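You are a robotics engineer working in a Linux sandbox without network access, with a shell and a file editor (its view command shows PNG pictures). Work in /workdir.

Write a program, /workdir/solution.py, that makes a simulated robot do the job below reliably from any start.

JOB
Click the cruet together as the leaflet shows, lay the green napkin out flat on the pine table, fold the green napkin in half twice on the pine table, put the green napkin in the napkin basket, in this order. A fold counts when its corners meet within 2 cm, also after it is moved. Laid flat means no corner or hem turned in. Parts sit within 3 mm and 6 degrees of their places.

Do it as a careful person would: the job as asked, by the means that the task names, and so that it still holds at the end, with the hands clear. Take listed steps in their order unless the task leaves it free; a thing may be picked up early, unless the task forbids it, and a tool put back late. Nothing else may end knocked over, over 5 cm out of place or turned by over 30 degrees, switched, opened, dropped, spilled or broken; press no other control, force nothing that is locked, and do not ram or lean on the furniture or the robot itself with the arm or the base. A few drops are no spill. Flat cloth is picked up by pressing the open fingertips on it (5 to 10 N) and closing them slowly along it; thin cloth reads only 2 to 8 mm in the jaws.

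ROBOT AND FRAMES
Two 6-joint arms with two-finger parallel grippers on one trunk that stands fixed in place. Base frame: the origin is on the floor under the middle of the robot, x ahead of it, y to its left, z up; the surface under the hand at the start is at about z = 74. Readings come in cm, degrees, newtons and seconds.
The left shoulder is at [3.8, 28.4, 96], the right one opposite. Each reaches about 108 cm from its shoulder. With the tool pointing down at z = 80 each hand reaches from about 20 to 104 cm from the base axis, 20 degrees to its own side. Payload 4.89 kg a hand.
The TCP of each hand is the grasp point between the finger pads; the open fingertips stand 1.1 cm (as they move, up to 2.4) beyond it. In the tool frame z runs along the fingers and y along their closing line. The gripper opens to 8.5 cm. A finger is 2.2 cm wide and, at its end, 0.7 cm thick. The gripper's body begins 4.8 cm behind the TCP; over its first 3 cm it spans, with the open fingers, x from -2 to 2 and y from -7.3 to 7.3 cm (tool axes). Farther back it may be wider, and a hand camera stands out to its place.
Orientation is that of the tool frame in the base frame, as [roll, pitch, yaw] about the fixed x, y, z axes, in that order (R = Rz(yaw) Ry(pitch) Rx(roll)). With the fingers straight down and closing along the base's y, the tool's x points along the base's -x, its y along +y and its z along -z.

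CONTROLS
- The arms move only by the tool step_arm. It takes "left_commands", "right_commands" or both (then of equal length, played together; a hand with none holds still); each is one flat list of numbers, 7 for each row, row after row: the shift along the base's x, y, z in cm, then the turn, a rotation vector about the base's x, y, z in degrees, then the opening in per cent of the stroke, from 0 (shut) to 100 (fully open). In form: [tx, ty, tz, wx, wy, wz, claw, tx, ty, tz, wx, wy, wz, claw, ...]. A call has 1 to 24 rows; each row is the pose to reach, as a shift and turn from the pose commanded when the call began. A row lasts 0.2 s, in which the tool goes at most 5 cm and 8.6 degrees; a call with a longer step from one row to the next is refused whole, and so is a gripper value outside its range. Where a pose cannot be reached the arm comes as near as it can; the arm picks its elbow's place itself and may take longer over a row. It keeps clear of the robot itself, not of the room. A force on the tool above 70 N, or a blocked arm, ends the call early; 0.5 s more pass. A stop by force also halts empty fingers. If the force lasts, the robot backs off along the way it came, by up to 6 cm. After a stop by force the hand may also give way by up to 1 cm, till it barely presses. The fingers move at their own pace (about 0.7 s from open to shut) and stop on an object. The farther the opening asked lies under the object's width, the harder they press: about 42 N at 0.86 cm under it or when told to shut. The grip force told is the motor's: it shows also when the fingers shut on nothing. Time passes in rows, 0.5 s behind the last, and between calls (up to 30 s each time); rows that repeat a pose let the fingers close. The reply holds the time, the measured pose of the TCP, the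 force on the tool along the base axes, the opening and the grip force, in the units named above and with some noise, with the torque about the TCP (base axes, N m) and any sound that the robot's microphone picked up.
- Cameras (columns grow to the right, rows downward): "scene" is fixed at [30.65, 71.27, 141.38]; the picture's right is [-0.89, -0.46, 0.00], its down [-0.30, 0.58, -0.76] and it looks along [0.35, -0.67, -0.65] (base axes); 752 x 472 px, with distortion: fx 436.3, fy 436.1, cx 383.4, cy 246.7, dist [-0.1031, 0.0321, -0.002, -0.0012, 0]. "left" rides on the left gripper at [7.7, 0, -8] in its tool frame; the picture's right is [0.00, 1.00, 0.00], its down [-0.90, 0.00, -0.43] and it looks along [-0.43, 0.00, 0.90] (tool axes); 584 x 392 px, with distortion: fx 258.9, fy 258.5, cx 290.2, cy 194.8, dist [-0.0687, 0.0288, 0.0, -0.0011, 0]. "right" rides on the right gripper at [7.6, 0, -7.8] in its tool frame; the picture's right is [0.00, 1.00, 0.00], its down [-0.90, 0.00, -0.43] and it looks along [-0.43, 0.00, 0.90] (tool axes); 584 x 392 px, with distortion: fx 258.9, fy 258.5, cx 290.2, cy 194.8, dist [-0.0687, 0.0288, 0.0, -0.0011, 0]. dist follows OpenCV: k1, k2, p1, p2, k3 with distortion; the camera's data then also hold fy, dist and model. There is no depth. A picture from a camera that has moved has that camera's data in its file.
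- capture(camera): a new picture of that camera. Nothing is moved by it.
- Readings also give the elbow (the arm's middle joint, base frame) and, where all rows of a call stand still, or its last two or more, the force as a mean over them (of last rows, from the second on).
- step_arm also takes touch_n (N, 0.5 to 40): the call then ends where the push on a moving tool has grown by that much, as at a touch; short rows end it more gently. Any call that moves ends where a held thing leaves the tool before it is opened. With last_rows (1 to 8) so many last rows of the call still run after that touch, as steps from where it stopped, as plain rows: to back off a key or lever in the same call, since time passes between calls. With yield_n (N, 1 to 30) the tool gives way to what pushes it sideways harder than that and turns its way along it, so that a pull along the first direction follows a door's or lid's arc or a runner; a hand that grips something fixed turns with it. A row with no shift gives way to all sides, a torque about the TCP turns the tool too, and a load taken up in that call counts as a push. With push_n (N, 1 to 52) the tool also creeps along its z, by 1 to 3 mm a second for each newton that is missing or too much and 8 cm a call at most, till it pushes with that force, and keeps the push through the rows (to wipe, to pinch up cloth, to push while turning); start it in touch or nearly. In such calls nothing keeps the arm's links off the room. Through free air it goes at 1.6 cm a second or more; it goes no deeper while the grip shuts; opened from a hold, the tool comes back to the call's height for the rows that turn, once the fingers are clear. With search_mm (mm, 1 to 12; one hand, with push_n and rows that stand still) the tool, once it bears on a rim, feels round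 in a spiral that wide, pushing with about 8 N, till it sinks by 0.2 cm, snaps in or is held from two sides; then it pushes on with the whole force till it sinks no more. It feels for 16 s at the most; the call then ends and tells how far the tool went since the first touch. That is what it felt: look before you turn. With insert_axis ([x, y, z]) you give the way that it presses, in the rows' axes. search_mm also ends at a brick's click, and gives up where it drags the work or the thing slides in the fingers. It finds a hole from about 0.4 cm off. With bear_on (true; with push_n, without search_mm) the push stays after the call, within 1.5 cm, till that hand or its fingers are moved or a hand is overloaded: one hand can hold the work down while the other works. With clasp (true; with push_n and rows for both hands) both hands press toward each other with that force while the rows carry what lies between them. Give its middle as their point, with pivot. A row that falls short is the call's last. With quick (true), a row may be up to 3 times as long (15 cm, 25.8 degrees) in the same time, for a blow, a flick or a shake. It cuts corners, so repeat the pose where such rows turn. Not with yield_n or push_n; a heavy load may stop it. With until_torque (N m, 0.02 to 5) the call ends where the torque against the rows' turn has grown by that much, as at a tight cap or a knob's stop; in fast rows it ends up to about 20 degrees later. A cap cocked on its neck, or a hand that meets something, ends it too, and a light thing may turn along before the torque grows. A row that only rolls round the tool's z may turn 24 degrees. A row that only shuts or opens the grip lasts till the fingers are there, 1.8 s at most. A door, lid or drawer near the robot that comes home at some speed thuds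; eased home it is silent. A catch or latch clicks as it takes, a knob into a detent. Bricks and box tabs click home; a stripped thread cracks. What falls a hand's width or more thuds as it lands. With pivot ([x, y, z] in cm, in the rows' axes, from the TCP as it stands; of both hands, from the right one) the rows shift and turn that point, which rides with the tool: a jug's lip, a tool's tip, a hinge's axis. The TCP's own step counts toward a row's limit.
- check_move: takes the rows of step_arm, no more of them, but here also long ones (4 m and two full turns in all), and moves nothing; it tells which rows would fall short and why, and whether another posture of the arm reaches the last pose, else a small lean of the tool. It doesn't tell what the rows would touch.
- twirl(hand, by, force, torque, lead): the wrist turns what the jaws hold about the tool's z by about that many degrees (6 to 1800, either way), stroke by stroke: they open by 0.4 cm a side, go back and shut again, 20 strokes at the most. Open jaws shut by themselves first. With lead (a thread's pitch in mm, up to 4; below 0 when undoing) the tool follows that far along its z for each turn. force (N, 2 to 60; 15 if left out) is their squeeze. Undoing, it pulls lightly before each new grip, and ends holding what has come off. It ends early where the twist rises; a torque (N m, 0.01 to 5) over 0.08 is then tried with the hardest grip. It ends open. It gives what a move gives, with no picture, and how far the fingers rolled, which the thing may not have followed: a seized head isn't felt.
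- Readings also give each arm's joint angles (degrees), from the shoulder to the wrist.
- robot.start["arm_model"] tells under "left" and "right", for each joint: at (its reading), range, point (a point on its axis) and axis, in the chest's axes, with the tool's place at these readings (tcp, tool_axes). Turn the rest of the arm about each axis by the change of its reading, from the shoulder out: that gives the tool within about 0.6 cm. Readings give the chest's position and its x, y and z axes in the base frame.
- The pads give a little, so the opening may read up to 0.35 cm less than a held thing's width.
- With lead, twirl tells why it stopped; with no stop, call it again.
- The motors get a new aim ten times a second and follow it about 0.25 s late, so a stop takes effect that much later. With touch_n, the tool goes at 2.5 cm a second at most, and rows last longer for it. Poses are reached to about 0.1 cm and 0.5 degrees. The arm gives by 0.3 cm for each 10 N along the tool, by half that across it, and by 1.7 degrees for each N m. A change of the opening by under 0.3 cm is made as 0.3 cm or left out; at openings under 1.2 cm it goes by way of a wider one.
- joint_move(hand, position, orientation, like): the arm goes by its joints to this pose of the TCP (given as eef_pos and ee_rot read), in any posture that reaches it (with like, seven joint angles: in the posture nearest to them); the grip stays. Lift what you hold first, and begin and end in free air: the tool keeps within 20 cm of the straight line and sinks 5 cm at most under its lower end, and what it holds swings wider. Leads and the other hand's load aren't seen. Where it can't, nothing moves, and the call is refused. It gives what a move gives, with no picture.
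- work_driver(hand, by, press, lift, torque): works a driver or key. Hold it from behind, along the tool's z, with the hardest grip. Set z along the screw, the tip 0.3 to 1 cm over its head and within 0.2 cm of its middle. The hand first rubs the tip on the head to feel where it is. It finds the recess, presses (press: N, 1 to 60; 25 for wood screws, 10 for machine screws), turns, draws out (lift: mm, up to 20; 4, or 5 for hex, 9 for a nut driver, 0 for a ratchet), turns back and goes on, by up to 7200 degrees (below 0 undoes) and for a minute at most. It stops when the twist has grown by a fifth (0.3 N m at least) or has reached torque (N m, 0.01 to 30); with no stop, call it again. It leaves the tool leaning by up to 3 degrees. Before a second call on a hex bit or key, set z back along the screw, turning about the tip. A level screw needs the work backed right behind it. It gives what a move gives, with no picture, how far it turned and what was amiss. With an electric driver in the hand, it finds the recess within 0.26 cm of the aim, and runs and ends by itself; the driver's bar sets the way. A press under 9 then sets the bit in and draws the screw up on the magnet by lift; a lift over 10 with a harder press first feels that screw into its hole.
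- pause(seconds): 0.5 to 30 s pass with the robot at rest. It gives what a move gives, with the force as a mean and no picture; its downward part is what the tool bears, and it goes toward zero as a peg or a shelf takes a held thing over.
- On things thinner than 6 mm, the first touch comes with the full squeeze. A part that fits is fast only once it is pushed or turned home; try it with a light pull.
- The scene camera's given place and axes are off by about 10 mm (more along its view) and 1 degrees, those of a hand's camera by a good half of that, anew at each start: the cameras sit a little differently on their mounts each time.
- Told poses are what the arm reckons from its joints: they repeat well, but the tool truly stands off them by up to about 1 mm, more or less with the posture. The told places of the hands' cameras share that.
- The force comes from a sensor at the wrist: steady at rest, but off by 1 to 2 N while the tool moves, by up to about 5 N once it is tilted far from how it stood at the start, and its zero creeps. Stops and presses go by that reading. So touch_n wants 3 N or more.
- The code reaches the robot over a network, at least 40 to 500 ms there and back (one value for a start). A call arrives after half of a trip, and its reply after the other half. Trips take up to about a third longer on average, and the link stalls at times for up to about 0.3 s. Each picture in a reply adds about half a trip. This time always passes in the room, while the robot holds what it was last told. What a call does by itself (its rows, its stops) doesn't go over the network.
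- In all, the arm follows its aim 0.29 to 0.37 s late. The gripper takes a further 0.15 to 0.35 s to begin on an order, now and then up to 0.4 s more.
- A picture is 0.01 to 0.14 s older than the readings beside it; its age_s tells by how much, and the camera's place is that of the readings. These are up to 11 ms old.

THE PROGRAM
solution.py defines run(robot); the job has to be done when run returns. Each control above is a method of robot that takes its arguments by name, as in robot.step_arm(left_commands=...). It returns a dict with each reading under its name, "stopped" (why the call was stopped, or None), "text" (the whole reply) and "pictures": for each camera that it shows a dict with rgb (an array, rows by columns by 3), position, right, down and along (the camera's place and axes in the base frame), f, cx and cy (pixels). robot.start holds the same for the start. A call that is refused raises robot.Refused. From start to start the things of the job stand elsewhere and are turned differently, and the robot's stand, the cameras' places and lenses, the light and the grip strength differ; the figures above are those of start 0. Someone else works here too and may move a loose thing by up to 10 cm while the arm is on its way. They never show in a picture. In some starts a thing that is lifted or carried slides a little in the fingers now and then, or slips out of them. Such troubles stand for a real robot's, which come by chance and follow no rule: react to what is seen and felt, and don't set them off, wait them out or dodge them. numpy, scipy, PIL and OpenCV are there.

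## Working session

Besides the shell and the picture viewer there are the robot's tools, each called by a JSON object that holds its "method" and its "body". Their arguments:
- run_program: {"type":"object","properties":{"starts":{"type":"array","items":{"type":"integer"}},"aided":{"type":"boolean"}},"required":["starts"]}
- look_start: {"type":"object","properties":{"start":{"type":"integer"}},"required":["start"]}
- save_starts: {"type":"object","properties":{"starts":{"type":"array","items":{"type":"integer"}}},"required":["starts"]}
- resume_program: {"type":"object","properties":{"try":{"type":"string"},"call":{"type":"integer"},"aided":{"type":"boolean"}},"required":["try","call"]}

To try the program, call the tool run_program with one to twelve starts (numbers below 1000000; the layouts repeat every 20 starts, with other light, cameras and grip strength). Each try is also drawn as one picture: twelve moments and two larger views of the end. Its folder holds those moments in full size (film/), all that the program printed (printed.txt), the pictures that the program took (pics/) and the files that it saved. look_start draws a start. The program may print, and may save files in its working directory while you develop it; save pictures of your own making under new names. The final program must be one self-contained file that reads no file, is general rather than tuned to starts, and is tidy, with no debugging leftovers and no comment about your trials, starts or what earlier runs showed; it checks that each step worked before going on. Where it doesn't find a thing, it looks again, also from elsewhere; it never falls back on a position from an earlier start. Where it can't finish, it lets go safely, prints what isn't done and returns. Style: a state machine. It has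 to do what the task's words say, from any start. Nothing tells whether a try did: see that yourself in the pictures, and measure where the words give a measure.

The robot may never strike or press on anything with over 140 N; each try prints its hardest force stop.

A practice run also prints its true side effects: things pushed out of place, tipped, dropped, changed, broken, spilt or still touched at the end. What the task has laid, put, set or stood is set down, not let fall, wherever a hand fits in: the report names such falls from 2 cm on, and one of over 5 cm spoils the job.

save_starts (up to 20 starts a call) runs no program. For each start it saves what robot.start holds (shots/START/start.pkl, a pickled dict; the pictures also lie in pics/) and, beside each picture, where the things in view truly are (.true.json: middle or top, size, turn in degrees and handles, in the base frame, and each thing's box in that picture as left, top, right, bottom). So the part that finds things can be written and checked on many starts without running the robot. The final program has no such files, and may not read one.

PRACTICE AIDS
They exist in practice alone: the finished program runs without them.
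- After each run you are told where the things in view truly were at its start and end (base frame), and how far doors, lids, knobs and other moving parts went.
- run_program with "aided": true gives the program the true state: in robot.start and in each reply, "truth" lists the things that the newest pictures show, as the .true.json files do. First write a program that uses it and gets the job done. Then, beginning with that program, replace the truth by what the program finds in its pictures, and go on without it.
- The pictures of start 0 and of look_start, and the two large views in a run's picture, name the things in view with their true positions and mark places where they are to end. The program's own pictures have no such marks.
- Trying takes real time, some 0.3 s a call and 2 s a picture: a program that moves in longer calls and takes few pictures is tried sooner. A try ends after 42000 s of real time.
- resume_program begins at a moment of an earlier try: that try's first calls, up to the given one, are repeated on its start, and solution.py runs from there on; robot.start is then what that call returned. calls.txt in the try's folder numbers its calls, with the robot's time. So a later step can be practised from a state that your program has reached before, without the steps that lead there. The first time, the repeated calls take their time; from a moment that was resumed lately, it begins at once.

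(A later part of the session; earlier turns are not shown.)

```bash
cd /workdir && cat src/00_head.py src/10_rig.py; cat tools/build.py
```

```text
"""Click the cruet together, lay the napkin flat, fold it twice and put it in the basket.

Lengths are in cm, angles in degrees and forces in N, all in the robot's base frame.
"""
from collections import Counter, namedtuple
from itertools import combinations, permutations, product

import cv2
import numpy as np
from scipy import ndimage
from scipy.optimize import least_squares
from scipy.spatial import cKDTree
from scipy.spatial.transform import Rotation

LOG = open('log.txt', 'w')  # DEV
def log(*a): print(*[np.round(x, 2).tolist() if isinstance(x, (np.ndarray, float)) else x for x in a], file=LOG, flush=True)  # DEV
TRUTH = {}  # DEV

TABLE = 74.0
HANDS = ('left', 'right')
SIDE = {'left': 1, 'right': -1}
WIDE = 8.5
UP = np.array([0.0, 0.0, 1.0])


class Trouble(Exception):
    """A step cannot be finished."""


def unit(v):
    v = np.asarray(v, float)
    return v / max(np.linalg.norm(v), 1e-9)


def norm(v):
    return float(np.linalg.norm(v))


def heading(degrees):
    return np.array([np.cos(np.radians(degrees)), np.sin(np.radians(degrees))])


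def bearing(v):
    return float(np.degrees(np.arctan2(v[1], v[0])))


def across(v):
    """The plane vector v, turned a quarter to the left."""
    return np.array([-v[1], v[0]])


def at(xy, z):
    return np.array([xy[0], xy[1], z], float)


def wrap(degrees, period=360):
    return (degrees + period / 2) % period - period / 2


# ---------------------------------------------------------------- arms

Pose = namedtuple('Pose', 'pos rot opening', defaults=(None, None, None))


def down(yaw=0.0, pitch=0.0, lean=(0.0, 0.0)):
    """Fingers down. At yaw 0 they close along y with the camera toward the robot. A positive
    pitch swings them toward the camera's side; lean swings them toward the base's x and y."""
    turn = Rotation.from_rotvec([lean[1], -lean[0], 0], degrees=True)
    return (turn * Rotation.from_euler('yz', [pitch, yaw], degrees=True)).as_matrix() @ np.diag([-1.0, 1, -1])


def yaw_of(rot):
    return wrap(bearing(rot[:2, 1]) - 90)


def yaw_closing(direction, near=0.0):
    """The yaw nearest to `near` at which the fingers close along the direction."""
    return near + wrap(bearing(direction) - 90 - near, 180)


def tip(opening):
    """How far the fingertips stand beyond the TCP; they swing on an arc as they close."""
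    return float(np.sqrt(5.715 ** 2 - (opening / 2 - 0.6) ** 2) - 3.3)


def reach_margin(hand, pos, rot):
    """How much the arm has to spare before it is stretched out."""
    wrist = pos - 24.2 * rot[:, 2] - [6.0, 42.0 * SIDE[hand], 96.0]
    radial = np.sqrt(max(wrist[0] ** 2 + wrist[1] ** 2 - 12.7 ** 2, 1.0))
    outward = heading(bearing(wrist) + SIDE[hand] * np.degrees(np.arctan2(12.7, radial)))
    link = unit([-rot[2, 2], rot[:2, 2] @ outward])
    return 81.6 - norm(np.array([radial, wrist[2]]) - 10.0 * link)


def within_reach(hand, pose):
    """The pose, drawn toward the shoulder as far as the arm needs."""
    pos = np.array(pose.pos, float)
    while reach_margin(hand, pos, pose.rot) < 1.5:
        pos += unit([6.0, 42.0 * SIDE[hand], 96.0] - pos) * [1, 1, 0]
    return pose._replace(pos=pos)


def clearance(pos, yaw, opening, posts):
    """The least gap between a hand that points down and upright posts, given as (place, radius, top)."""
    half = opening / 2
    blocks = ((-1.1, 1.1, half + 0.8, -tip(opening)), (-1.4, 1.4, half + 2.2, 0.3),
              (-2.0, 2.0, max(half + 3.2, 6.3), 3.8), (-4.5, 4.5, 4.5, 6.5), (2.0, 10.5, 3.5, 5.0))
    if not posts:
        return np.inf
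    places, radius, top = (np.array(column, float) for column in zip(*posts))
    x, y = ((places - pos[:2]) @ down(yaw)[:2, :2]).T
    return min(np.maximum(np.hypot(np.clip(x, back, front) - x, np.maximum(np.abs(y) - side, 0)) - radius,
                          pos[2] + low - top).min() for back, front, side, low in blocks)


def hand_gap(left, right):
    """The least gap between the two hands at these poses; each hand is taken as a cluster of balls."""
    clusters = []
    for pos, rot, opening in (left, right):
        half = opening / 2
        jaw = np.array([(0, half + 0.4, 1.0, 1.2), (0, half + 1.2, -1.5, 1.5),
                        (0, max(4.4, half + 1.2), -4.5, 2.0), (0, max(4.4, half + 1.2), -7.5, 2.0)])
        body = [(0, 0, -9, 4.2), (0, 0, -14, 4.4), (0, 0, -19, 4.5), (0, 0, -24, 5.5), (8.3, 0, -9.3, 2.8), (5, 0, -11, 2)]
        balls = np.vstack([jaw, jaw * [1, -1, 1, 1], body])
        clusters.append((pos + balls[:, :3] @ rot.T, balls[:, 3]))
    (a, radii_a), (b, radii_b) = clusters
    return float((np.linalg.norm(a[:, None] - b, axis=-1) - radii_a[:, None] - radii_b).min())


class Rig:
    """Both arms, moved along absolute poses."""

    ROW = 0.2
    TRAVEL = TABLE + 18
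    GIVE = 0.02

    def __init__(self, robot):
        self.robot = robot
        self.reply = robot.start
        if 'left_eef_pos' not in self.reply: self.reply = robot.pause(seconds=0.5)  # DEV
        self.aim = {h: Pose(*self.measured(h), 0.0 if self.grip(h) > 5 else self.width(h)) for h in HANDS}
        self.unsure = set()
        self.heard = ''
        self.mount = {h: np.zeros(6) for h in HANDS}
        self.wood = {h: np.zeros(3) for h in HANDS}
        self.note(robot.start)  # DEV

    def note(self, o):  # DEV
        t = o.get('truth') or []  # DEV
        TRUTH.update({x['name']: x for x in (t['things'] if isinstance(t, dict) else t)})  # DEV

    def measured(self, hand):
        rot = Rotation.from_euler('xyz', self.reply[hand + '_ee_rot'], degrees=True).as_matrix()
        return np.array(self.reply[hand + '_eef_pos']), rot

    def pos(self, hand):
        return self.measured(hand)[0]

    def force(self, hand):
        return np.array(self.reply[hand + '_ft_force'])

    def width(self, hand):
        return self.reply[hand + '_gripper_width']

    def grip(self, hand):
        return self.reply[hand + '_grasp_force']

    def move(self, paths, speed=20.0, hold=0, jaw_speed=None, **options):
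        """Lead the hands together through their lists of poses; a field left out stays as it is.
        Returns None, or why the move ended early."""
        rows = self._rows(paths, speed, jaw_speed)
        rows = rows or [{h: self.aim[h] for h in paths}]
        rows += [rows[-1]] * hold
        self.heard = ''
        gaps = [hand_gap(*(row.get(h, self.aim[h]) for h in HANDS)) for row in [self.aim] + rows]
        if min(gaps) < min(0, gaps[0] - 0.1):
            log('TOO CLOSE', min(gaps), [p.pos for p in rows[-1].values()])  # DEV
            return 'the hands would meet'
        for first in range(0, len(rows), 24):
            reason = self._play(rows[first:first + 24], options)
            if reason:
                return reason
        return None

    def go(self, hand, pos=None, rot=None, opening=None, **options):
        return self.move({hand: [Pose(pos, rot, opening)]}, **options)

    def shift(self, hands, step, opening=None, **options):
        hands = [hands] if isinstance(hands, str) else hands
        return self.move({h: [Pose(self.aim[h].pos + step, None, opening)] for h in hands}, **options)

    def go_exactly(self, hand, pos, rot=None, opening=None, speed=15.0):
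        """Move through free air and take out what error is left."""
        reason = self.go(hand, pos, rot, opening, speed=speed, hold=2)
        if not reason and norm(self.pos(hand) - pos) > 0.025:
            self.aim[hand] = self.aim[hand]._replace(pos=self.pos(hand))
            reason = self.go(hand, pos, hold=1)
        return reason

    def travel(self, goals, above=TRAVEL, **options):
        """Bring hands to their poses by way of a safe height, turning the wrist through its middle."""
        paths = {}
        for hand, goal in goals.items():
            now = self.aim[hand]
            rot = now.rot if goal.rot is None else goal.rot
            far = norm((goal.pos - now.pos)[:2]) > 2 or Rotation.from_matrix(rot @ now.rot.T).magnitude() > 0.1
            first, last = (at(pos, max(pos[2], above * far)) for pos in (now.pos, goal.pos))
            half = Rotation.from_matrix([now.rot, rot]).mean().as_matrix()
            if abs(yaw_of(rot) - yaw_of(now.rot)) > 150:
                half = down((yaw_of(rot) + yaw_of(now.rot)) / 2)
            way = Pose(first, now.rot), Pose((first + last) / 2, half, goal.opening), Pose(last, rot)
            paths[hand] = [within_reach(hand, pose) if far else pose for pose in way] + [Pose(goal.pos)]
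        return self.move(paths, speed=24.0, **{'hold': 1, **options})

    def park(self, *hands):
        goals = {h: Pose(np.array([48.0, 52.0 * SIDE[h], 106.0]), down(), WIDE) for h in hands}
        goals = {h: goal for h, goal in goals.items() if norm(goal.pos - self.aim[h].pos) > 1}
        if goals:
            self.travel(goals, hold=0)

    def arms_clash(self, *stages):
        """Whether an arm would meet the other one or the trunk on its way through these poses."""
        text = self.robot.check_move(**self._commands(stages))['text']
        log('CHECK', text[:200])  # DEV
        return 'would meet' in text

    def separate(self):
        for hand in HANDS:
            self.shift(hand, np.array([0.0, 10 * SIDE[hand], 3]))

    def set_down(self):
        """Lower whatever a hand still holds until it rests on something, and let go of it."""
        for hand in HANDS:
            if self.grip(hand) > 3.5 and self.width(hand) > 0.05:
                self.go(hand, at(self.aim[hand].pos, TABLE + 3), touch_n=5)
                self.go(hand, opening=min(self.width(hand) + 1.5, WIDE), hold=2)
                self.shift(hand, 12 * UP, speed=10)

    def view(self, hand, target, distance, yaw=0.0, pitch=25.5):
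        """A picture of the target with the hand open and empty."""
        pose = within_reach(hand, camera_pose(target, distance, yaw, pitch))
        self.travel({hand: pose._replace(opening=WIDE)})
        return self.look(hand)

    def look(self, camera):
        reply = self.robot.capture(camera=camera)
        self.note(reply)  # DEV
        log('   pic', self.robot._n, camera)  # DEV
        return View(reply['pictures'][camera], self.mount[camera], self.wood[camera], self.width(camera),
                    holding=self.grip(camera) > 3)

    def _rows(self, paths, speed, jaw_speed):
        rows, last = [], {h: self.aim[h] for h in paths}
        for poses in zip(*paths.values()):
            goal = {h: Pose(*(old if new is None else new for old, new in zip(last[h], pose)))
                    for h, pose in zip(paths, poses)}
            step = {h: np.asarray(goal[h].pos, float) - last[h].pos for h in paths}
            turn = {h: Rotation.from_matrix(goal[h].rot @ last[h].rot.T).as_rotvec(degrees=True) for h in paths}
            jaws = {h: goal[h].opening - last[h].opening for h in paths}
            count = max(max(norm(step[h]) / (speed * self.ROW), norm(turn[h]) / 8.0,
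                            abs(jaws[h]) / (jaw_speed * self.ROW) if jaw_speed else 0.0) for h in paths)
            count = int(np.ceil(max(count, max(abs(change) for change in jaws.values()) > 0) - 1e-6))
            for share in np.arange(1, count + 1) / count:
                rows.append({h: Pose(last[h].pos + share * step[h],
                                     Rotation.from_rotvec(share * turn[h], degrees=True).as_matrix() @ last[h].rot,
                                     last[h].opening + jaws[h] * (share if jaw_speed else 1.0)) for h in paths})
            last = goal
        return rows

    def _commands(self, rows):
        commands = {}
        for hand in rows[0]:
            flat, base = [], self.aim[hand]
            for pos, rot, opening in (row[hand] for row in rows):
                turn = Rotation.from_matrix(rot @ base.rot.T).as_rotvec(degrees=True)
                flat += [*(pos - base.pos), *turn, np.clip(100 * opening / WIDE, 0, 100)]
            commands[hand + '_commands'] = [float(x) for x in flat]
        return commands

    def _play(self, rows, options):
        self.reply = self.robot.step_arm(**self._commands(rows), **options)
        reason = self.reply['stopped']
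        self.heard += ' '.join(line for line in self.reply['text'].split('\n') if line.startswith('heard'))
        for hand, goal in rows[-1].items():
            pos, rot = self.measured(hand)
            force = self.force(hand)
            loaded = norm(force) > 3
            yielded = pos - self.GIVE * force * loaded
            turned = np.degrees(Rotation.from_matrix(rot @ goal.rot.T).magnitude()) > 3
            short = norm(yielded - goal.pos) > 1.2 or turned
            if self.reply['stopped'] or short or 'push_n' in options:
                goal = Pose(yielded, rot if turned else goal.rot, goal.opening)
                self.unsure.add(hand)
                if short and not reason and 'push_n' not in options:
                    reason = 'fell short'
            elif hand in self.unsure and not loaded:
                goal = goal._replace(pos=pos)
                self.unsure.discard(hand)
            self.aim[hand] = goal
        o = self.reply; extra = [l[:160] for l in o['text'].split('\n') if not l.startswith(('left', 'right', 'chest', 'time', 'stopped', 'stops so'))]  # DEV
        log(f"#{self.robot._n} t={o['time']}", *[f"{h[0]} {o[h+'_eef_pos']} F{o[h+'_ft_force']} w{o[h+'_gripper_width']} g{o[h+'_grasp_force']}" for h in rows[0]], ' '.join(options), (reason or '')[:75], extra or '')  # DEV
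        return reason


import sys,glob,re
# build.py [final | experiment files...]
mods=sorted(glob.glob('/workdir/src/[0-9][0-9]_*.py'))
s=''.join(open(m).read() for m in mods)
if sys.argv[1:]==['final']:
    s=''.join(l for l in s.splitlines(True) if not l.rstrip().endswith('# DEV'))
    s=re.sub(r'\n{4,}','\n\n\n',s); s=re.sub(r'\n\n\n(    def |TABLE)',r'\n\n\1',s).rstrip()+'\n'
else:
    for x in sys.argv[1:]: s+='\n'+open('/workdir/src/'+x+'.py').read()
open('/workdir/solution.py','w').write(s)
compile(s,'solution.py','exec'); print(len(s.splitlines()),'lines')
```

```bash
cd /workdir && cat /tmp/m.py; python3 /tmp/m.py 2>&1 | tail -50; cat tools/ed.py; ls; ls tries 2>/dev/null | tail -30
```

```text
import glob,re,ast,numpy as np
tot=0
for f in sorted(glob.glob('/workdir/runs/04[24]_start*/log.txt')):
    L=open(f).read().split('\n'); st=None; out=[]; n=0
    for i,l in enumerate(L):
        if l.startswith('STATE'): st=l.split()[1]
        if l.startswith('STAGE1'):
            p=next(x for x in L[i:] if x.startswith('PINCH')); d=ast.literal_eval(p[6:p.index('}')+1])
            for h,w in d.items():
                n+=1
                if w<.11:
                    m=re.search(h[0]+r' \[(.*?)\] F\[(.*?)\]',L[i-1]); m0=re.search(h[0]+r' \[(.*?)\] F\[(.*?)\]',L[i-2])
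                    out.append(f"{st[:4]} {h[0]} {np.round(eval(m[1]),1).tolist()} F{m0[2].split(',')[2]},{m[2].split(',')[2]}")
    if n: print(f.split('/')[3],n,out)
042_start60 8 []
042_start64 22 ['lay_ l [33.6, 0.2, 76.6] F 0.9, 5.9', 'fold r [53.8, -23.6, 76.5] F 0.7, 4.7', 'fold r [53.6, -23.6, 76.5] F 1.6, 4.7', 'lay_ l [70.2, -5.4, 76.6] F 1.4, 7.1']
042_start67 9 ['lay_ r [54.3, -3.8, 76.7] F 1.5, 7.7']
042_start76 9 ['lay_ l [65.5, -7.2, 76.6] F 2.0, 8.6']
042_start78 16 []
044_start83 35 ['lay_ r [49.6, -11.7, 76.7] F 0.8, 7.4', 'lay_ r [54.2, -12.3, 76.7] F 1.2, 8.4']
044_start84 42 ['lay_ r [63.5, -17.4, 76.6] F 4.0, 7.2']
044_start85 18 []
044_start86 42 ['fold l [63.5, 7.5, 76.6] F 4.8, 7.7', 'fold l [61.4, 7.5, 76.6] F 4.8, 5.5', 'fold l [63.6, 7.5, 76.5] F 4.0, 7.8', 'lay_ r [59.4, -12.4, 76.7] F 3.3, 8.5']
044_start88 10 []
044_start91 6 []
044_start92 27 []
044_start93 50 ['lay_ l [65.8, 0.5, 76.6] F 1.2, 9.4', 'lay_ l [44.9, 1.0, 76.5] F 0.9, 6.7']
044_start95 53 ['lay_ r [74.4, -3.8, 76.6] F 1.8, 6.0', 'lay_ r [54.7, -13.2, 76.6] F 1.0, 8.9', 'lay_ r [51.0, -15.5, 76.6] F 1.1, 6.7', 'shak r [39.3, -5.8, 76.6] F 1.2, 5.9', 'lay_ r [58.8, -13.1, 76.6] F 1.4, 8.4', 'lay_ r [48.8, -15.9, 76.6] F 1.3, 5.1', 'lay_ r [55.9, -12.7, 76.6] F 1.1, 8.0', 'lay_ r [56.6, -12.5, 76.6] F 1.5, 8.5', 'lay_ r [50.4, -19.6, 76.7] F 1.3, 5.6', 'lay_ l [69.4, -16.6, 76.8] F 6.7, 6.6', 'lay_ r [51.1, -18.4, 76.5] F 1.1, 5.4', 'lay_ l [69.8, -18.8, 76.8] F 6.1, 6.2', 'lay_ r [51.5, -20.0, 76.6] F 1.7, 6.8', 'lay_ r [52.6, -19.8, 76.6] F 1.4, 4.7', 'lay_ r [47.4, -17.0, 76.5] F 1.6, 6.9']
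044_start96 39 []
044_start97 6 []
044_start98 18 ['lay_ r [74.6, 5.3, 76.6] F 1.3, 5.5']
def edit(p,*pairs):
    p='/workdir/src/'+p; s=open(p).read()
    for a,b in pairs:
        if isinstance(a,tuple):
            i=s.index(a[0]); j=s.index(a[1],i) if a[1] else len(s); s=s[:i]+b+s[j:]
        else:
            assert s.count(a)==1,(p,a,s.count(a)); s=s.replace(a,b)
    open(p,'w').write(s)
pics
runs
shots
solution.py
src
start0
tools
v
```

```bash
cd /workdir && cat src/20_view.py src/30_scene.py src/40_cruet.py
```

```text
# ---------------------------------------------------------------- cameras

CAMERA_PLACE = np.array([7.7, 0.0, -7.9])
CAMERA_AXIS = np.array([-0.43, 0.0, 0.903])


def camera_pose(target, distance, yaw=0.0, pitch=25.5):
    """The pose at which a hand's camera faces the target; at the default pitch it looks straight down."""
    rot = down(yaw, pitch)
    return Pose(np.asarray(target, float) - rot @ (distance * CAMERA_AXIS + CAMERA_PLACE), rot)


class View:
    """A picture with its camera, corrected by the error of its mount (shift and turn in camera axes)."""

    def __init__(self, picture, mount, wood, opening, holding=False):
        self.rgb = np.ascontiguousarray(picture['rgb'])
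        self.tone = np.log(self.rgb + np.float32(6)) - np.float32(wood)
        self.matrix = np.array([[picture['f'], 0, picture['cx']],
                                [0, picture.get('fy', picture['f']), picture['cy']], [0, 0, 1.0]])
        self.dist = np.array(picture.get('dist', np.zeros(5)), float)
        self.told = np.array(picture['position'], float), np.array([picture[k] for k in ('right', 'down', 'along')]).T
        self.remount(mount)
        self.clear = self._past_fingers(opening, holding)

    def remount(self, mount):
        origin, axes = self.told
        self.origin = origin + axes @ mount[:3]
        self.axes = axes @ Rotation.from_rotvec(mount[3:], degrees=True).as_matrix()

    def project(self, points):
        local = (np.asarray(points, float) - self.origin) @ self.axes
        depth = np.maximum(local[..., 2], 1e-3)
        x, y = np.clip(local[..., 0] / depth, -2, 2), np.clip(local[..., 1] / depth, -2, 2)
        k1, k2, p1, p2, k3 = self.dist
        r = x * x + y * y
        scale = 1 + r * (k1 + r * (k2 + r * k3))
        bent = np.stack([x * scale + 2 * p1 * x * y + p2 * (r + 2 * x * x),
                         y * scale + p1 * (r + 2 * y * y) + 2 * p2 * x * y], -1)
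        return bent * np.diag(self.matrix)[:2] + self.matrix[:2, 2]

    def local_rays(self, pixels):
        flat = cv2.undistortPoints(np.asarray(pixels, float).reshape(-1, 1, 2), self.matrix, self.dist)[:, 0]
        rays = np.column_stack([flat, np.ones(len(flat))])
        return rays / np.linalg.norm(rays, axis=1, keepdims=True)

    def _past_fingers(self, opening, holding):
        """The pixels that the hand itself leaves free."""
        to_camera = np.array([[0, 1, 0], [-CAMERA_AXIS[2], 0, CAMERA_AXIS[0]], CAMERA_AXIS])
        end, half = tip(opening), opening / 2
        blocks = [[(2.2, -4.8, -4.5, 4.5), (3.0, -6.0, -4.5, 4.5)]]
        for side in (1, -1):
            inner = -0.3 if holding else half - 0.25
            pad = [(1.35, end + 0.2, inner, half + 1.1), (1.35, end - 4.0, inner, half + 1.8)]
            link = [(1.6, end - 3.0, half - 0.3, half + 2.4), (2.2, -5.0, 0.5, 7.5)]
            blocks += [[(x, z, side * a, side * b) for x, z, a, b in block] for block in (pad, link)]
        clear = np.ones(self.rgb.shape[:2], np.uint8)
        for block in blocks:
            corners = np.array([(s * x, y, z) for x, z, *ys in block for y in ys for s in (1, -1)])
            pixels = self.project(self.told[0] + (corners - CAMERA_PLACE) @ (self.told[1] @ to_camera).T)
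            cv2.fillConvexPoly(clear, cv2.convexHull(np.round(pixels).astype(np.int32)), 0)
        return clear

    def sample(self, points):
        """The tone at points in the room, against that of the table's wood, and whether they are in view."""
        pixels = self.project(points).astype(np.float32)
        grid = pixels.reshape(-1, pixels.shape[-2], 2)
        tone = cv2.remap(self.tone, grid, None, cv2.INTER_LINEAR, borderMode=cv2.BORDER_REPLICATE)
        seen = cv2.remap(self.clear, grid, None, cv2.INTER_NEAREST)
        return tone.reshape(np.shape(points)), seen.reshape(np.shape(points)[:-1]) > 0


class Sheet:
    """A square grid laid over the table: rows run along x, columns along y."""

    def __init__(self, centre, half, step):
        self.step = step
        count = 2 * int(round(half / step)) + 1
        self.corner = np.asarray(centre, float)[:2] - count // 2 * step
        self.xy = self.place(np.indices((count, count)).transpose(1, 2, 0))

    def place(self, cells):
        return self.corner + np.asarray(cells) * self.step

    def cell(self, xy):
        return (np.asarray(xy) - self.corner) / self.step

    def points(self, z):
        return np.dstack([self.xy, np.broadcast_to(z, self.xy.shape[:2])])

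    def read(self, image, xy):
        cells = self.cell(xy)
        return ndimage.map_coordinates(image.astype(np.float32), np.moveaxis(cells, -1, 0), order=1)

    def peak(self, score):
        cell = np.unravel_index(np.argmax(score), score.shape)
        return self.place(cell), float(score[cell])


def blur(image, sigma):
    return cv2.GaussianBlur(np.asarray(image, np.float32), (0, 0), sigma)


def circle(radius, centre=(0.0, 0.0)):
    """An outline: points, and their outward normals."""
    normals = heading(np.linspace(0, 360, 90, endpoint=False)).T
    return np.asarray(centre) + radius * normals, normals


def rectangle(length, width, yaw):
    points, normals = [], []
    for quarter in range(4):
        normal = heading(yaw + 90 * quarter)
        out, along = (width, length) if quarter % 2 else (length, width)
        for offset in np.arange(1.5 - along / 2, along / 2 - 1.4, 0.2):
            points.append(normal * out / 2 + offset * across(normal))
            normals.append(normal)
    return np.array(points), np.array(normals)


class Edges:
    """The edges that pictures show at one height. With a tint, only those count at which the
    tone changes that way from the outside of an outline to its inside."""

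    def __init__(self, views, sheet, z, tint=None, faint=0.2):
        self.sheet, self.order = sheet, 2 if tint is None else 1
        self.field, self.weight = np.zeros(sheet.xy.shape, np.float32), np.zeros(sheet.xy.shape[:2], np.float32)
        for view in views:
            tone, seen = view.sample(sheet.points(z))
            tone = blur(tone if tint is None else tone @ np.float32(tint), max(0.8, 0.05 / sheet.step))
            gx, gy = np.gradient(tone, sheet.step, axis=(0, 1))
            if tint is None:
                power = (gx * gx + gy * gy).mean(2) + faint ** 2
                field = np.dstack([(gx * gx - gy * gy).mean(2) / power, 2 * (gx * gy).mean(2) / power])
            else:
                field = -np.dstack([gx, gy]) / np.sqrt(gx * gx + gy * gy + faint ** 2)[..., None]
            self.field += field * seen[..., None]
            self.weight += seen

    def match(self, *outlines):
        """For each cell, how well the edges follow the outlines placed there, from -1 to 1."""
        points, normals = (np.vstack(part) for part in zip(*outlines))
        reach = int(np.abs(points).max() / self.sheet.step) + 2
        cells = points / self.sheet.step + reach
        angle = self.order * np.arctan2(normals[:, 1], normals[:, 0])
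        low, rest = np.floor(cells).astype(int), cells % 1

        def gather(image, values):
            kernel = np.zeros((2 * reach + 1,) * 2, np.float32)
            for corner in np.ndindex(2, 2):
                np.add.at(kernel, tuple((low + corner).T), values * np.abs(1 - rest - corner).prod(1))
            return cv2.filter2D(image, -1, kernel / len(points), borderType=cv2.BORDER_CONSTANT)

        total = gather(self.field[..., 0], np.cos(angle)) + gather(self.field[..., 1], np.sin(angle))
        return total / np.maximum(gather(self.weight, 1.0) + 0.15, 0.7)


# ---------------------------------------------------------------- the table and what stands on it

BRIGHT = (1 / 3, 1 / 3, 1 / 3)
BLUE = (-1.0, 0.0, 1.0)
WOODY = (0.3, 1.5, -0.8)


def wood_tone(view):
    """The colour that the table's wood has in this camera."""
    red, green, blue = view.tone[view.clear > 0].T
    warm = (red > green) & (green > blue + 0.1) & (green > np.median(green))
    if warm.sum() < 2000:
        raise Trouble('the table is not in view')
    return np.array([np.median(channel[warm]) for channel in (red, green, blue)])


def find_mount(views):
    """The error of a camera's mount, from points that its pictures have in common."""
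    sift = cv2.SIFT_create(nfeatures=1500, contrastThreshold=0.015)
    found = []
    for view in views:
        view.remount(np.zeros(6))
        grey = cv2.cvtColor(view.rgb, cv2.COLOR_RGB2GRAY)
        grey = np.clip(grey * (230 / np.percentile(grey, 95)), 0, 255).astype(np.uint8)
        keys, looks = sift.detectAndCompute(grey, view.clear)
        if len(keys) > 10:
            found.append((view, view.local_rays([key.pt for key in keys]), looks))

    def miss(a, rays_a, b, rays_b):
        """By how many pixels two rays miss each other, and the height at which they pass."""
        rays_a, rays_b = rays_a @ a.axes.T, rays_b @ b.axes.T
        normal = np.cross(rays_a, rays_b)
        sine = np.linalg.norm(normal, axis=1)
        depth = (np.cross(b.origin - a.origin, rays_b) * normal).sum(1) / sine ** 2
        gap = normal @ (b.origin - a.origin) / sine
        return gap * a.matrix[0, 0] / np.maximum(depth, 10), a.origin[2] + depth * rays_a[:, 2]

    ties = []
    for (a, rays_a, looks_a), (b, rays_b, looks_b) in combinations(found, 2):
        pairs = [(m.queryIdx, m.trainIdx) for m, rival in cv2.BFMatcher().knnMatch(looks_a, looks_b, k=2)
                 if m.distance < 0.8 * rival.distance]
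        i, j = np.array(pairs, int).reshape(-1, 2).T
        gap, height = miss(a, rays_a[i], b, rays_b[j])
        sound = (np.abs(gap) < 25) & (height > TABLE - 6) & (height < TABLE + 16)
        ties.append((a, rays_a[i[sound]], b, rays_b[j[sound]]))

    def misses(mount):
        for view in views:
            view.remount(mount)
        return np.concatenate([miss(*tie)[0] for tie in ties] + [mount / 2])

    mount = np.zeros(6)
    for scale in (4.0, 1.5, 0.5):
        mount = least_squares(misses, mount, loss='cauchy', f_scale=scale).x
    agreeing = (np.abs(misses(mount)) < 1).sum()
    log('mount', mount, agreeing)  # DEV
    return mount if agreeing > 150 else None


def find_table_edge(views):
    """The x of the table's front edge."""
    sheet = Sheet((45.0, -10.0), 35.0, 0.125)
    edges = Edges(views, sheet, TABLE, WOODY, faint=1.0)
    strength = ndimage.gaussian_filter1d(-edges.field[..., 0].sum(1) / (edges.weight.sum(1) + 80), 1.5)
    row = int(np.argmax(strength))
    log('edge', sheet.place([row, 0])[0], strength[row])  # DEV
    return float(sheet.place([row, 0])[0]) if strength[row] > 0.17 else None


class Box(namedtuple('Box', 'length width top hue centre yaw', defaults=(None, None))):
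    """A rectangular rim; hue tells whether its floor is bluer (1) or redder (-1) than the table."""

    def gap(self, xy):
        """How far points lie outside the rim; inside it, below 0."""
        axis = heading(self.yaw)
        out = np.abs((np.asarray(xy) - self.centre) @ np.array([axis, across(axis)]).T) - [self.length / 2, self.width / 2]
        return np.linalg.norm(np.maximum(out, 0), axis=-1) + np.minimum(out.max(-1), 0)

    def posts(self):
        return [(self.centre + point, 0.3, self.top) for point in rectangle(self.length, self.width, self.yaw)[0][::4]]


BASKET = Box(21.6, 21.6, TABLE + 4.0, -1)
TRAY = Box(24.0, 14.0, TABLE + 1.2, 1)


def in_reach(xy, edge, depth=42):
    """Whether places lie on the part of the table where the work is done."""
    return (xy[..., 0] > edge + 0.5) & (xy[..., 0] < edge + depth)


def find_box(views, box, edge, near, within):
    """Where the box stands on the table, or None."""
    def best(centre, half, step, yaws):
        sheet = Sheet(centre, half + norm([box.length, box.width]) / 2, step)
        rim = Edges(views, sheet, box.top, BLUE if box.hue > 0 else None, faint=0.12)
        tone, size = mean_tone(views, sheet.points(box.top)), int(0.8 * box.width / step)
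        blueness = colour(tone)[..., 1]
        floor = np.minimum(cv2.blur(box.hue * np.minimum(blueness, 2 - 3 * blueness), (size, size)), 0.15)
        floor -= 1.5 * cv2.blur(np.float32(is_green(tone, 0.5)), (size, size))
        allowed = (np.abs(sheet.xy - centre).max(-1) <= half) & in_reach(sheet.xy, edge)
        floor = np.where(allowed, 1.5 * floor, -9)
        return max((sheet.peak(floor + rim.match(rectangle(box.length, box.width, yaw))) + (yaw,) for yaw in yaws),
                   key=lambda found: found[1])

    turn = 45 if box.length == box.width else 90
    centre, _, yaw = best(np.asarray(near), within, 0.5, np.arange(-turn, turn, 4))
    centre, score, yaw = best(centre, 1.0, 0.15, yaw + np.arange(-3, 3.1, 1))
    log('box', box.width, centre, yaw, score)  # DEV
    return box._replace(centre=centre, yaw=float(yaw)) if score > 0.6 else None


def mean_tone(views, points):
    tones, seen = zip(*(view.sample(points) for view in views))
    seen = np.array(seen, np.float32)[..., None]
    return (np.array(tones) * seen).sum(0) / np.maximum(seen.sum(0), 1e-3)


def colour(tone):
    """Lightness, blueness and redness."""
    return np.stack([tone.mean(-1), tone[..., 2] - tone[..., 0], tone[..., 0] - tone[..., 1]], -1)


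# ---------------------------------------------------------------- seeing the cruet

# face: radius and height of the circle that a part shows from above; hues: the range of its colour;
# hold: how high over its foot the fingertips take it; rest and rim: the heights of its seat.
Part = namedtuple('Part', 'name width height face hues hold socket rest rim snaps')
WHITE = ((-0.25, 0.2, -0.4), (1.2, 0.8, 0.03))
BLACK = ((-3.0, -0.05, -0.4), (-0.4, 0.9, 0.12))
PICKS = ((-2.0, -1.0, 0.05), (-0.35, -0.05, 0.8))
BROWN = ((-1.0, -0.6, 0.08), (-0.1, 0.0, 0.45))
PLATE, RING, TUBE = TABLE + 1.2, TABLE + 2.3, TABLE + 3.0
SALT = Part('salt pot', 3.0, 5.0, (1.32, 4.35), WHITE, 2.6, 'white', PLATE, RING, False)
PEPPER = Part('pepper pot', 3.0, 5.0, (1.32, 4.35), BLACK, 2.6, 'black', PLATE, RING, False)
WHITE_TOP = Part('white top', 3.5, 1.4, (1.73, 1.25), WHITE, 0.3, 'white', PLATE + 4.1, PLATE + 5, True)
BLACK_TOP = Part('black top', 3.5, 1.4, (1.73, 1.25), BLACK, 0.3, 'black', PLATE + 4.1, PLATE + 5, True)
HOLDER = Part('pick holder', 3.0, 5.5, (1.37, 4.35), PICKS, 2.4, 'red', PLATE, RING, False)
HANDLE = Part('handle', 2.2, 12.0, (1.08, 11.5), BROWN, 9.6, 'centre', PLATE, TUBE, True)
PARTS = (SALT, PEPPER, WHITE_TOP, BLACK_TOP, HOLDER, HANDLE)
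STAND_RADIUS, SOCKET_CIRCLE = 5.8, 3.6


def find_part(views, part, foot, near, within, allowed=None):
    """Where an upright part stands with its foot at that height, and how well it matches there."""
    radius, height = part.face
    step = 0.04 if within < 2 else 0.12
    sheet = Sheet(near, within + radius + 0.5, step)
    score = Edges(views, sheet, foot + height, faint=0.7 if within < 2 else 0.25).match(circle(radius))
    low, high = np.array(part.hues)
    misfits = []
    for view in views:
        tone, seen = view.sample(sheet.points(foot + height))
< truncated lines 311-313 >
    counted = np.isfinite(misfits).sum(0)
    misfit = np.take_along_axis(misfits, (np.maximum(counted, 1)[None] - 1) // 2, 0)[0]
    score = score - 2 * np.nan_to_num(misfit, nan=1.0)
    inside = np.linalg.norm(sheet.xy - near, axis=-1) <= within
    return sheet.peak(np.where(inside & (allowed(sheet.xy) if allowed else True), score, -9))


def find_disc(views, edge, near, within):
    """The stand's blue disc, or None."""
    sheet = Sheet(near, within + STAND_RADIUS + 1, 0.2)
    score = Edges(views, sheet, PLATE - 0.2, BLUE, faint=0.4).match(circle(STAND_RADIUS))
    centre, score = sheet.peak(score * in_reach(sheet.xy, edge))
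    log('disc', centre, score)  # DEV
    return centre if score > 0.4 else None


def find_sockets(views, centre, filled):
    """The middle of the stand and its sockets by colour. filled: the part that each one shows on top."""
    sheet = Sheet(centre, STAND_RADIUS + 1.5, 0.04)
    disc = Edges(views, sheet, PLATE - 0.2, BLUE, faint=1.5).match(circle(STAND_RADIUS))
    tube = -Edges(views, sheet, TUBE - 0.1, BRIGHT, faint=1.5).match(circle(0.48))
    walls = Edges(views, sheet, RING - 0.1, BRIGHT, faint=1.5)
    faces = [Edges(views, sheet, part.rest + part.face[1], faint=0.7).match(circle(part.face[0]))
             for name, part in filled.items() if name != 'centre']
    ring = np.max([walls.match(circle(1.9)) - walls.match(circle(1.57))] * (len(faces) < 3) + faces, axis=0)
    centres = Sheet(centre, 0.5, 0.04).xy.reshape(-1, 1, 2)
    angles = np.arange(0, 120, 0.5)
    score = sheet.read(2 * disc + tube, centres) + sum(
        sheet.read(ring, centres + SOCKET_CIRCLE * heading(angles + turn).T) for turn in (0, 120, 240))
    i, j = np.unravel_index(np.argmax(score), score.shape)
    centre = centres[i, 0]
    places = [centre + SOCKET_CIRCLE * heading(angles[j] + turn) for turn in (0, 120, 240)]

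    def likeness(name, place):
        part = filled.get(name)
        radius, z = (0.8 * part.face[0], part.rest + part.face[1]) if part else (0.7, PLATE)
        samples = [view.sample(np.column_stack([circle(radius, place)[0], np.full(90, z)])) for view in views]
        hues = [colour(tone[seen]) for tone, seen in samples if seen.any()]
        if not hues:
            return 0.0
        light, _, red = np.percentile(np.vstack(hues), [[25], [50], [75]], axis=0)[:, 0].diagonal()
        return {'red': 3 * red, 'white': light - red, 'black': -light - red}[name]

    names = ('red', 'white', 'black')
    table = [[likeness(name, place) for place in places] for name in names]
    order = max(permutations(range(3)), key=lambda order: sum(row[k] for row, k in zip(table, order)))
    log('sockets', centre, angles[j], score[i, j], order, np.array(table))  # DEV
    return {'centre': centre, **{name: places[k] for name, k in zip(names, order)}}


# ---------------------------------------------------------------- putting the cruet together

class Cruet:
    """Finds the stand and the parts and seats them with the right hand."""

    HAND = 'right'

    def __init__(self, rig, edge, tray, stand):
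        self.rig, self.edge, self.tray = rig, edge, tray
        self.sockets = {'centre': stand}
        self.seated = []
        self.places = {}
        self.held = None

    def filled(self):
        return {part.socket: part for part in self.seated}

    def foot(self, place):
        return TABLE + 0.4 * bool(self.tray.gap(place) < 0)

    def posts(self, but=None):
        """All that stands in the hand's way."""
        loose = [(place, part.width / 2, self.foot(place) + part.height)
                 for part, place in self.places.items() if part is not but]
        seated = [(self.sockets[part.socket], part.width / 2, part.rest + part.height)
                  for part in self.seated if but is None or part.socket != but.socket or self.held is None]
        return loose + seated + self.tray.posts()

    def roomy_yaw(self, pos, opening, posts):
        return max(range(-90, 91, 10), key=lambda yaw: min(clearance(pos, yaw, opening, posts), 1.5) - abs(yaw) / 250)

    def see_stand(self):
        """Measure the stand from two sides; returns the pictures."""
        for distance in (24, 24, 40, 24, 46, 24):
            near = self.sockets['centre']
            views = [self.rig.view(self.HAND, at(near, RING), distance + 4 * (HANDLE in self.seated), yaw, pitch)
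                     for yaw, pitch in ((0, 22), (-30, -8))]
            centre = find_disc(views, self.edge, near, distance - 8)
            if centre is not None:
                self.sockets = find_sockets(views, centre, self.filled())
                if norm(centre - near) < 4 and distance < 30:
                    return views
        raise Trouble('the cruet stand is not to be found')

    def see_parts(self, wide=False):
        """Find the loose parts that stand upright on or around the tray."""
        near = self.tray.centre
        views = [self.rig.view(self.HAND, at(near, TABLE + 2), 42 if wide else 32, yaw, pitch)
                 for yaw, pitch in (((30, 25), (-30, 10), (0, -5)) if wide else ((0, 20), (45, -5), (-45, -5)))]
        self.tray = find_box(views, TRAY, self.edge, near, 14) or self.tray
        stand = find_disc(views, self.edge, self.sockets['centre'], 12)
        stand = self.sockets['centre'] if stand is None else stand

        def allowed(xy):
            return (np.linalg.norm(xy - stand, axis=-1) > STAND_RADIUS + 0.8) & in_reach(xy, self.edge)

        self.places = {}
        for part in PARTS:
            if part not in self.seated:
                place, score = find_part(views, part, TABLE + 0.3, near, 32 if wide else 22, allowed)
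                log('part', part.name, place, score)  # DEV
                if score > 0.5:
                    self.places[part] = place

    def stand_route(self, obstacles):
        """A way for the stand over bare table to the tray's right, where it leaves room for the napkin."""
        start, tray = self.sockets['centre'], self.tray
        right = tray.centre[1] - np.abs(rectangle(tray.length, tray.width, tray.yaw)[0][:, 1]).max()
        routes = []
        for depth, sway, spare in product(np.arange(18, 30, 2), (0, 3, 6, -3), (10.5, 13, 16)):
            goal = np.array([max(tray.centre[0] + 2, self.edge + 14), right - spare])
            back = tray.centre[0] + depth
            route = np.array([start, (back, start[1] + sway), (back, goal[1]), goal])
            track = np.vstack([np.linspace(a, b, 14) for a, b in zip(route, route[1:])])[2:]
            gap = min(tray.gap(track).min(), cKDTree(obstacles).query(track)[0].min()) - STAND_RADIUS
            routes.append((min(gap, 3.5) - 0.05 * (depth + abs(sway) + spare), route, track))
        return max(routes, key=lambda entry: entry[0])[1:]

    def stand_is_aside(self):
        return self.sockets['centre'][1] < self.tray.centre[1] - 10

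    def carry_stand(self, obstacles):
        """Take the stand by the inner walls of two sockets and carry it just over the table."""
        rig, hand, posts = self.rig, self.HAND, self.posts()
        self.see_stand()
        centre = self.sockets['centre']
        route, track = self.stand_route(np.vstack([obstacles, *self.places.values()]))
        height = PLATE + 0.2 + tip(4.5)
        grips = []
        for a, b in combinations(('red', 'white', 'black'), 2):
            offset = (self.sockets[a] + self.sockets[b]) / 2 - centre
            yaw = yaw_closing(self.sockets[a] - self.sockets[b])
            gap = min(clearance(at(point + offset, height), yaw, 5.4, posts) for point in track[::2])
            grips.append((min(gap, 2) - abs(yaw) / 100, offset, yaw))
        _, offset, yaw = max(grips, key=lambda grip: grip[0])
        rig.travel({hand: Pose(at(centre + offset, height + 7), down(yaw), WIDE)})
        now = find_disc([rig.look(hand)], self.edge, centre, 3)
        if now is None or norm(now - centre) > 0.45:
            return
        rig.go_exactly(hand, at(centre + offset, height + 2), opening=5.4)
        if not rig.go(hand, at(centre + offset, height), touch_n=4) or rig.pos(hand)[2] < height + 0.3:
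            rig.go(hand, opening=0.0, hold=2)
            if 3.3 < rig.width(hand) < 4.7:
                rig.go(hand, at(centre + offset, height + 0.6), speed=3)
                rig.move({hand: [Pose(at(point + offset, height + 0.6)) for point in route[1:]]}, speed=14)
                self.sockets['centre'] = rig.pos(hand)[:2] - offset
                if rig.width(hand) > 3:
                    rig.go(hand, at(rig.aim[hand].pos, height - 0.1), touch_n=5)
            if rig.width(hand) > 3:
                rig.go(hand, opening=5.4, hold=1)
        rig.shift(hand, 6 * UP)
        self.see_stand()

    def pick(self, part):
        """Take the part; False if it is not where it was seen or does not stay in the fingers."""
        rig, hand = self.rig, self.HAND
        place, opening = self.places[part], part.width + 1.4
        foot, posts = self.foot(place), self.posts(part)
        height = foot + part.hold + tip(part.width)
        yaw = self.roomy_yaw(at(place, height), opening, posts)
        hover = next(z for z in np.arange(foot + part.height + 6, TABLE + 30)
                     if clearance(at(place, z), yaw, WIDE, posts) > 1)
        rig.travel({hand: Pose(at(place, hover), down(yaw), WIDE)})
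        view = rig.look(hand)
        place, score = find_part([view], part, foot, find_part([view], part, foot, place, 2.0)[0], 0.5)
        log('hover', part.name, place, score)  # DEV
        if score < 0.3 or norm(place - self.places[part]) > 1.2:
            return False
        rig.go(hand, opening=opening)
        rig.go_exactly(hand, at(place, foot + part.height + 0.5 + tip(opening)))
        if rig.go(hand, at(place, height), touch_n=4):
            rig.shift(hand, 6 * UP)
            return False
        rig.go(hand, opening=0.0, hold=2)
        self.held = part
        if not self.holds():
            self.let_go(part)
            return False
        del self.places[part]
        return True

    def holds(self):
        return abs(self.rig.width(self.HAND) - self.held.width) < 0.45

    def let_go(self, part):
        self.rig.go(self.HAND, opening=part.width + 0.9, hold=1)
        self.rig.shift(self.HAND, (part.height - part.hold + 1) * UP, speed=10)
        self.held = None

    def bring(self, part):
        """Carry the part to just over its seat, looking once more whether the stand is still there.
        Returns whether the part is still in the fingers."""
        rig, hand = self.rig, self.HAND
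        reach = part.hold + tip(part.width)
        for _ in range(6):
            seat, posts = self.sockets[part.socket], self.posts(part)
            yaw = self.roomy_yaw(at(seat, part.rest + reach), part.width + 0.9, posts)
            start = rig.aim[hand]
            spot = seat - 4 * down(yaw)[:2, 0]
            way = list(zip(np.linspace(start.pos[:2], spot, 12), np.linspace(yaw_of(start.rot), yaw, 12))) + [(seat, yaw)]
            places, radius, top = (np.array(column) for column in zip(*posts))
            under = cKDTree([xy for xy, _ in way]).query(places)[0] < radius + part.width / 2 + 1.2
            low = max([*top[under], TUBE, part.rim]) + 0.9 + reach
            height = next(z for z in np.arange(max(low, start.pos[2]), TABLE + 40, 0.5)
                          if all(clearance(at(xy, z), turn, part.width, posts) > 0.9 for xy, turn in way))
            rig.go(hand, at(start.pos, height), speed=10)
            if self.holds():
                rig.go(hand, at(spot, height), down(yaw), speed=14, hold=1)
            if not self.holds():
                return False
            view = rig.look(hand)
            centre = find_disc([view], self.edge, self.sockets['centre'], 14)
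            if centre is None or norm(centre - self.sockets['centre']) < 0.5:
                rig.go(hand, at(seat, height), speed=10)
                rig.go_exactly(hand, at(seat, part.rim + 0.5 + reach), speed=8)
                return self.holds()
            self.follow_stand(centre, height)
        raise Trouble('the cruet stand does not stay in its place')

    def follow_stand(self, centre, height):
        """Measure a stand that has been moved, with the part still in the hand."""
        rig, hand, views = self.rig, self.HAND, []
        for yaw in (30, -30):
            rig.travel({hand: Pose(at(centre - 6 * down(yaw)[:2, 0], height + 4), down(yaw))}, above=height + 8)
            views.append(rig.look(hand))
        better = find_disc(views, self.edge, centre, 12)
        self.sockets = find_sockets(views, centre if better is None else better, self.filled())

    def seat(self, part):
        """Lower the part and push it home. Returns whether it is as deep as its seat, and whether it was heard to snap in."""
        rig, hand = self.rig, self.HAND
        reach = part.hold + tip(part.width)
        bottom = at(rig.aim[hand].pos, part.rest + reach - 1.0)
        heard = ''
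        for options in (dict(pos=bottom, speed=1.5, touch_n=5),) * 3 + (dict(hold=5, push_n=14, search_mm=6),):
            rig.go(hand, **options)
            heard += rig.heard
            if rig.pos(hand)[2] - reach < part.rest + 0.5 or rig.force(hand)[2] > 12:
                break
        if 'snap' not in heard:
            rig.go(hand, hold=5, push_n=17 if part.snaps else 10)
            heard += rig.heard
        deep = abs(rig.pos(hand)[2] - reach - part.rest) < 0.6
        rig.shift(hand, 0.25 * UP)
        return deep, 'snap' in heard

    def draw_back(self, part):
        """Raise a part that has missed its seat, and measure the stand again."""
        height = part.rim + part.hold + 9
        self.rig.go(self.HAND, at(self.rig.aim[self.HAND].pos, height), speed=8)
        self.follow_stand(self.sockets['centre'], height)

    def press(self, part, place):
        """Press on the part with the fingertips. Returns whether it snapped in or is down as far as it goes."""
        rig, hand = self.rig, self.HAND
        top = part.rest + part.height + tip(0)
        rig.travel({hand: Pose(at(place, top + 1.5), None, 0.0)}, hold=4)
        rig.go(hand, at(place, top - 0.5), speed=1.5, touch_n=5)
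        snapped = 'snap' in rig.heard
        for force in (28, 40, 52):
            if not snapped and rig.pos(hand)[2] < top + 0.55:
                rig.go(hand, hold=7, push_n=force)
                snapped = 'snap' in rig.heard
        home = snapped or (rig.force(hand)[2] > 45 and abs(rig.pos(hand)[2] - top) < 0.4)
        rig.shift(hand, 4 * UP, speed=10)
        return home

    def sits(self, part):
        """Whether the part is seen upright in its seat."""
        self.seated.append(part)
        views = self.see_stand()
        self.seated.pop()
        seat = self.sockets[part.socket]
        place, score = find_part(views, part, part.rest, seat, 0.8)
        log('sits', part.name, place - seat, score)  # DEV
        return score > 0.3 and norm(place - seat) < 0.35
```

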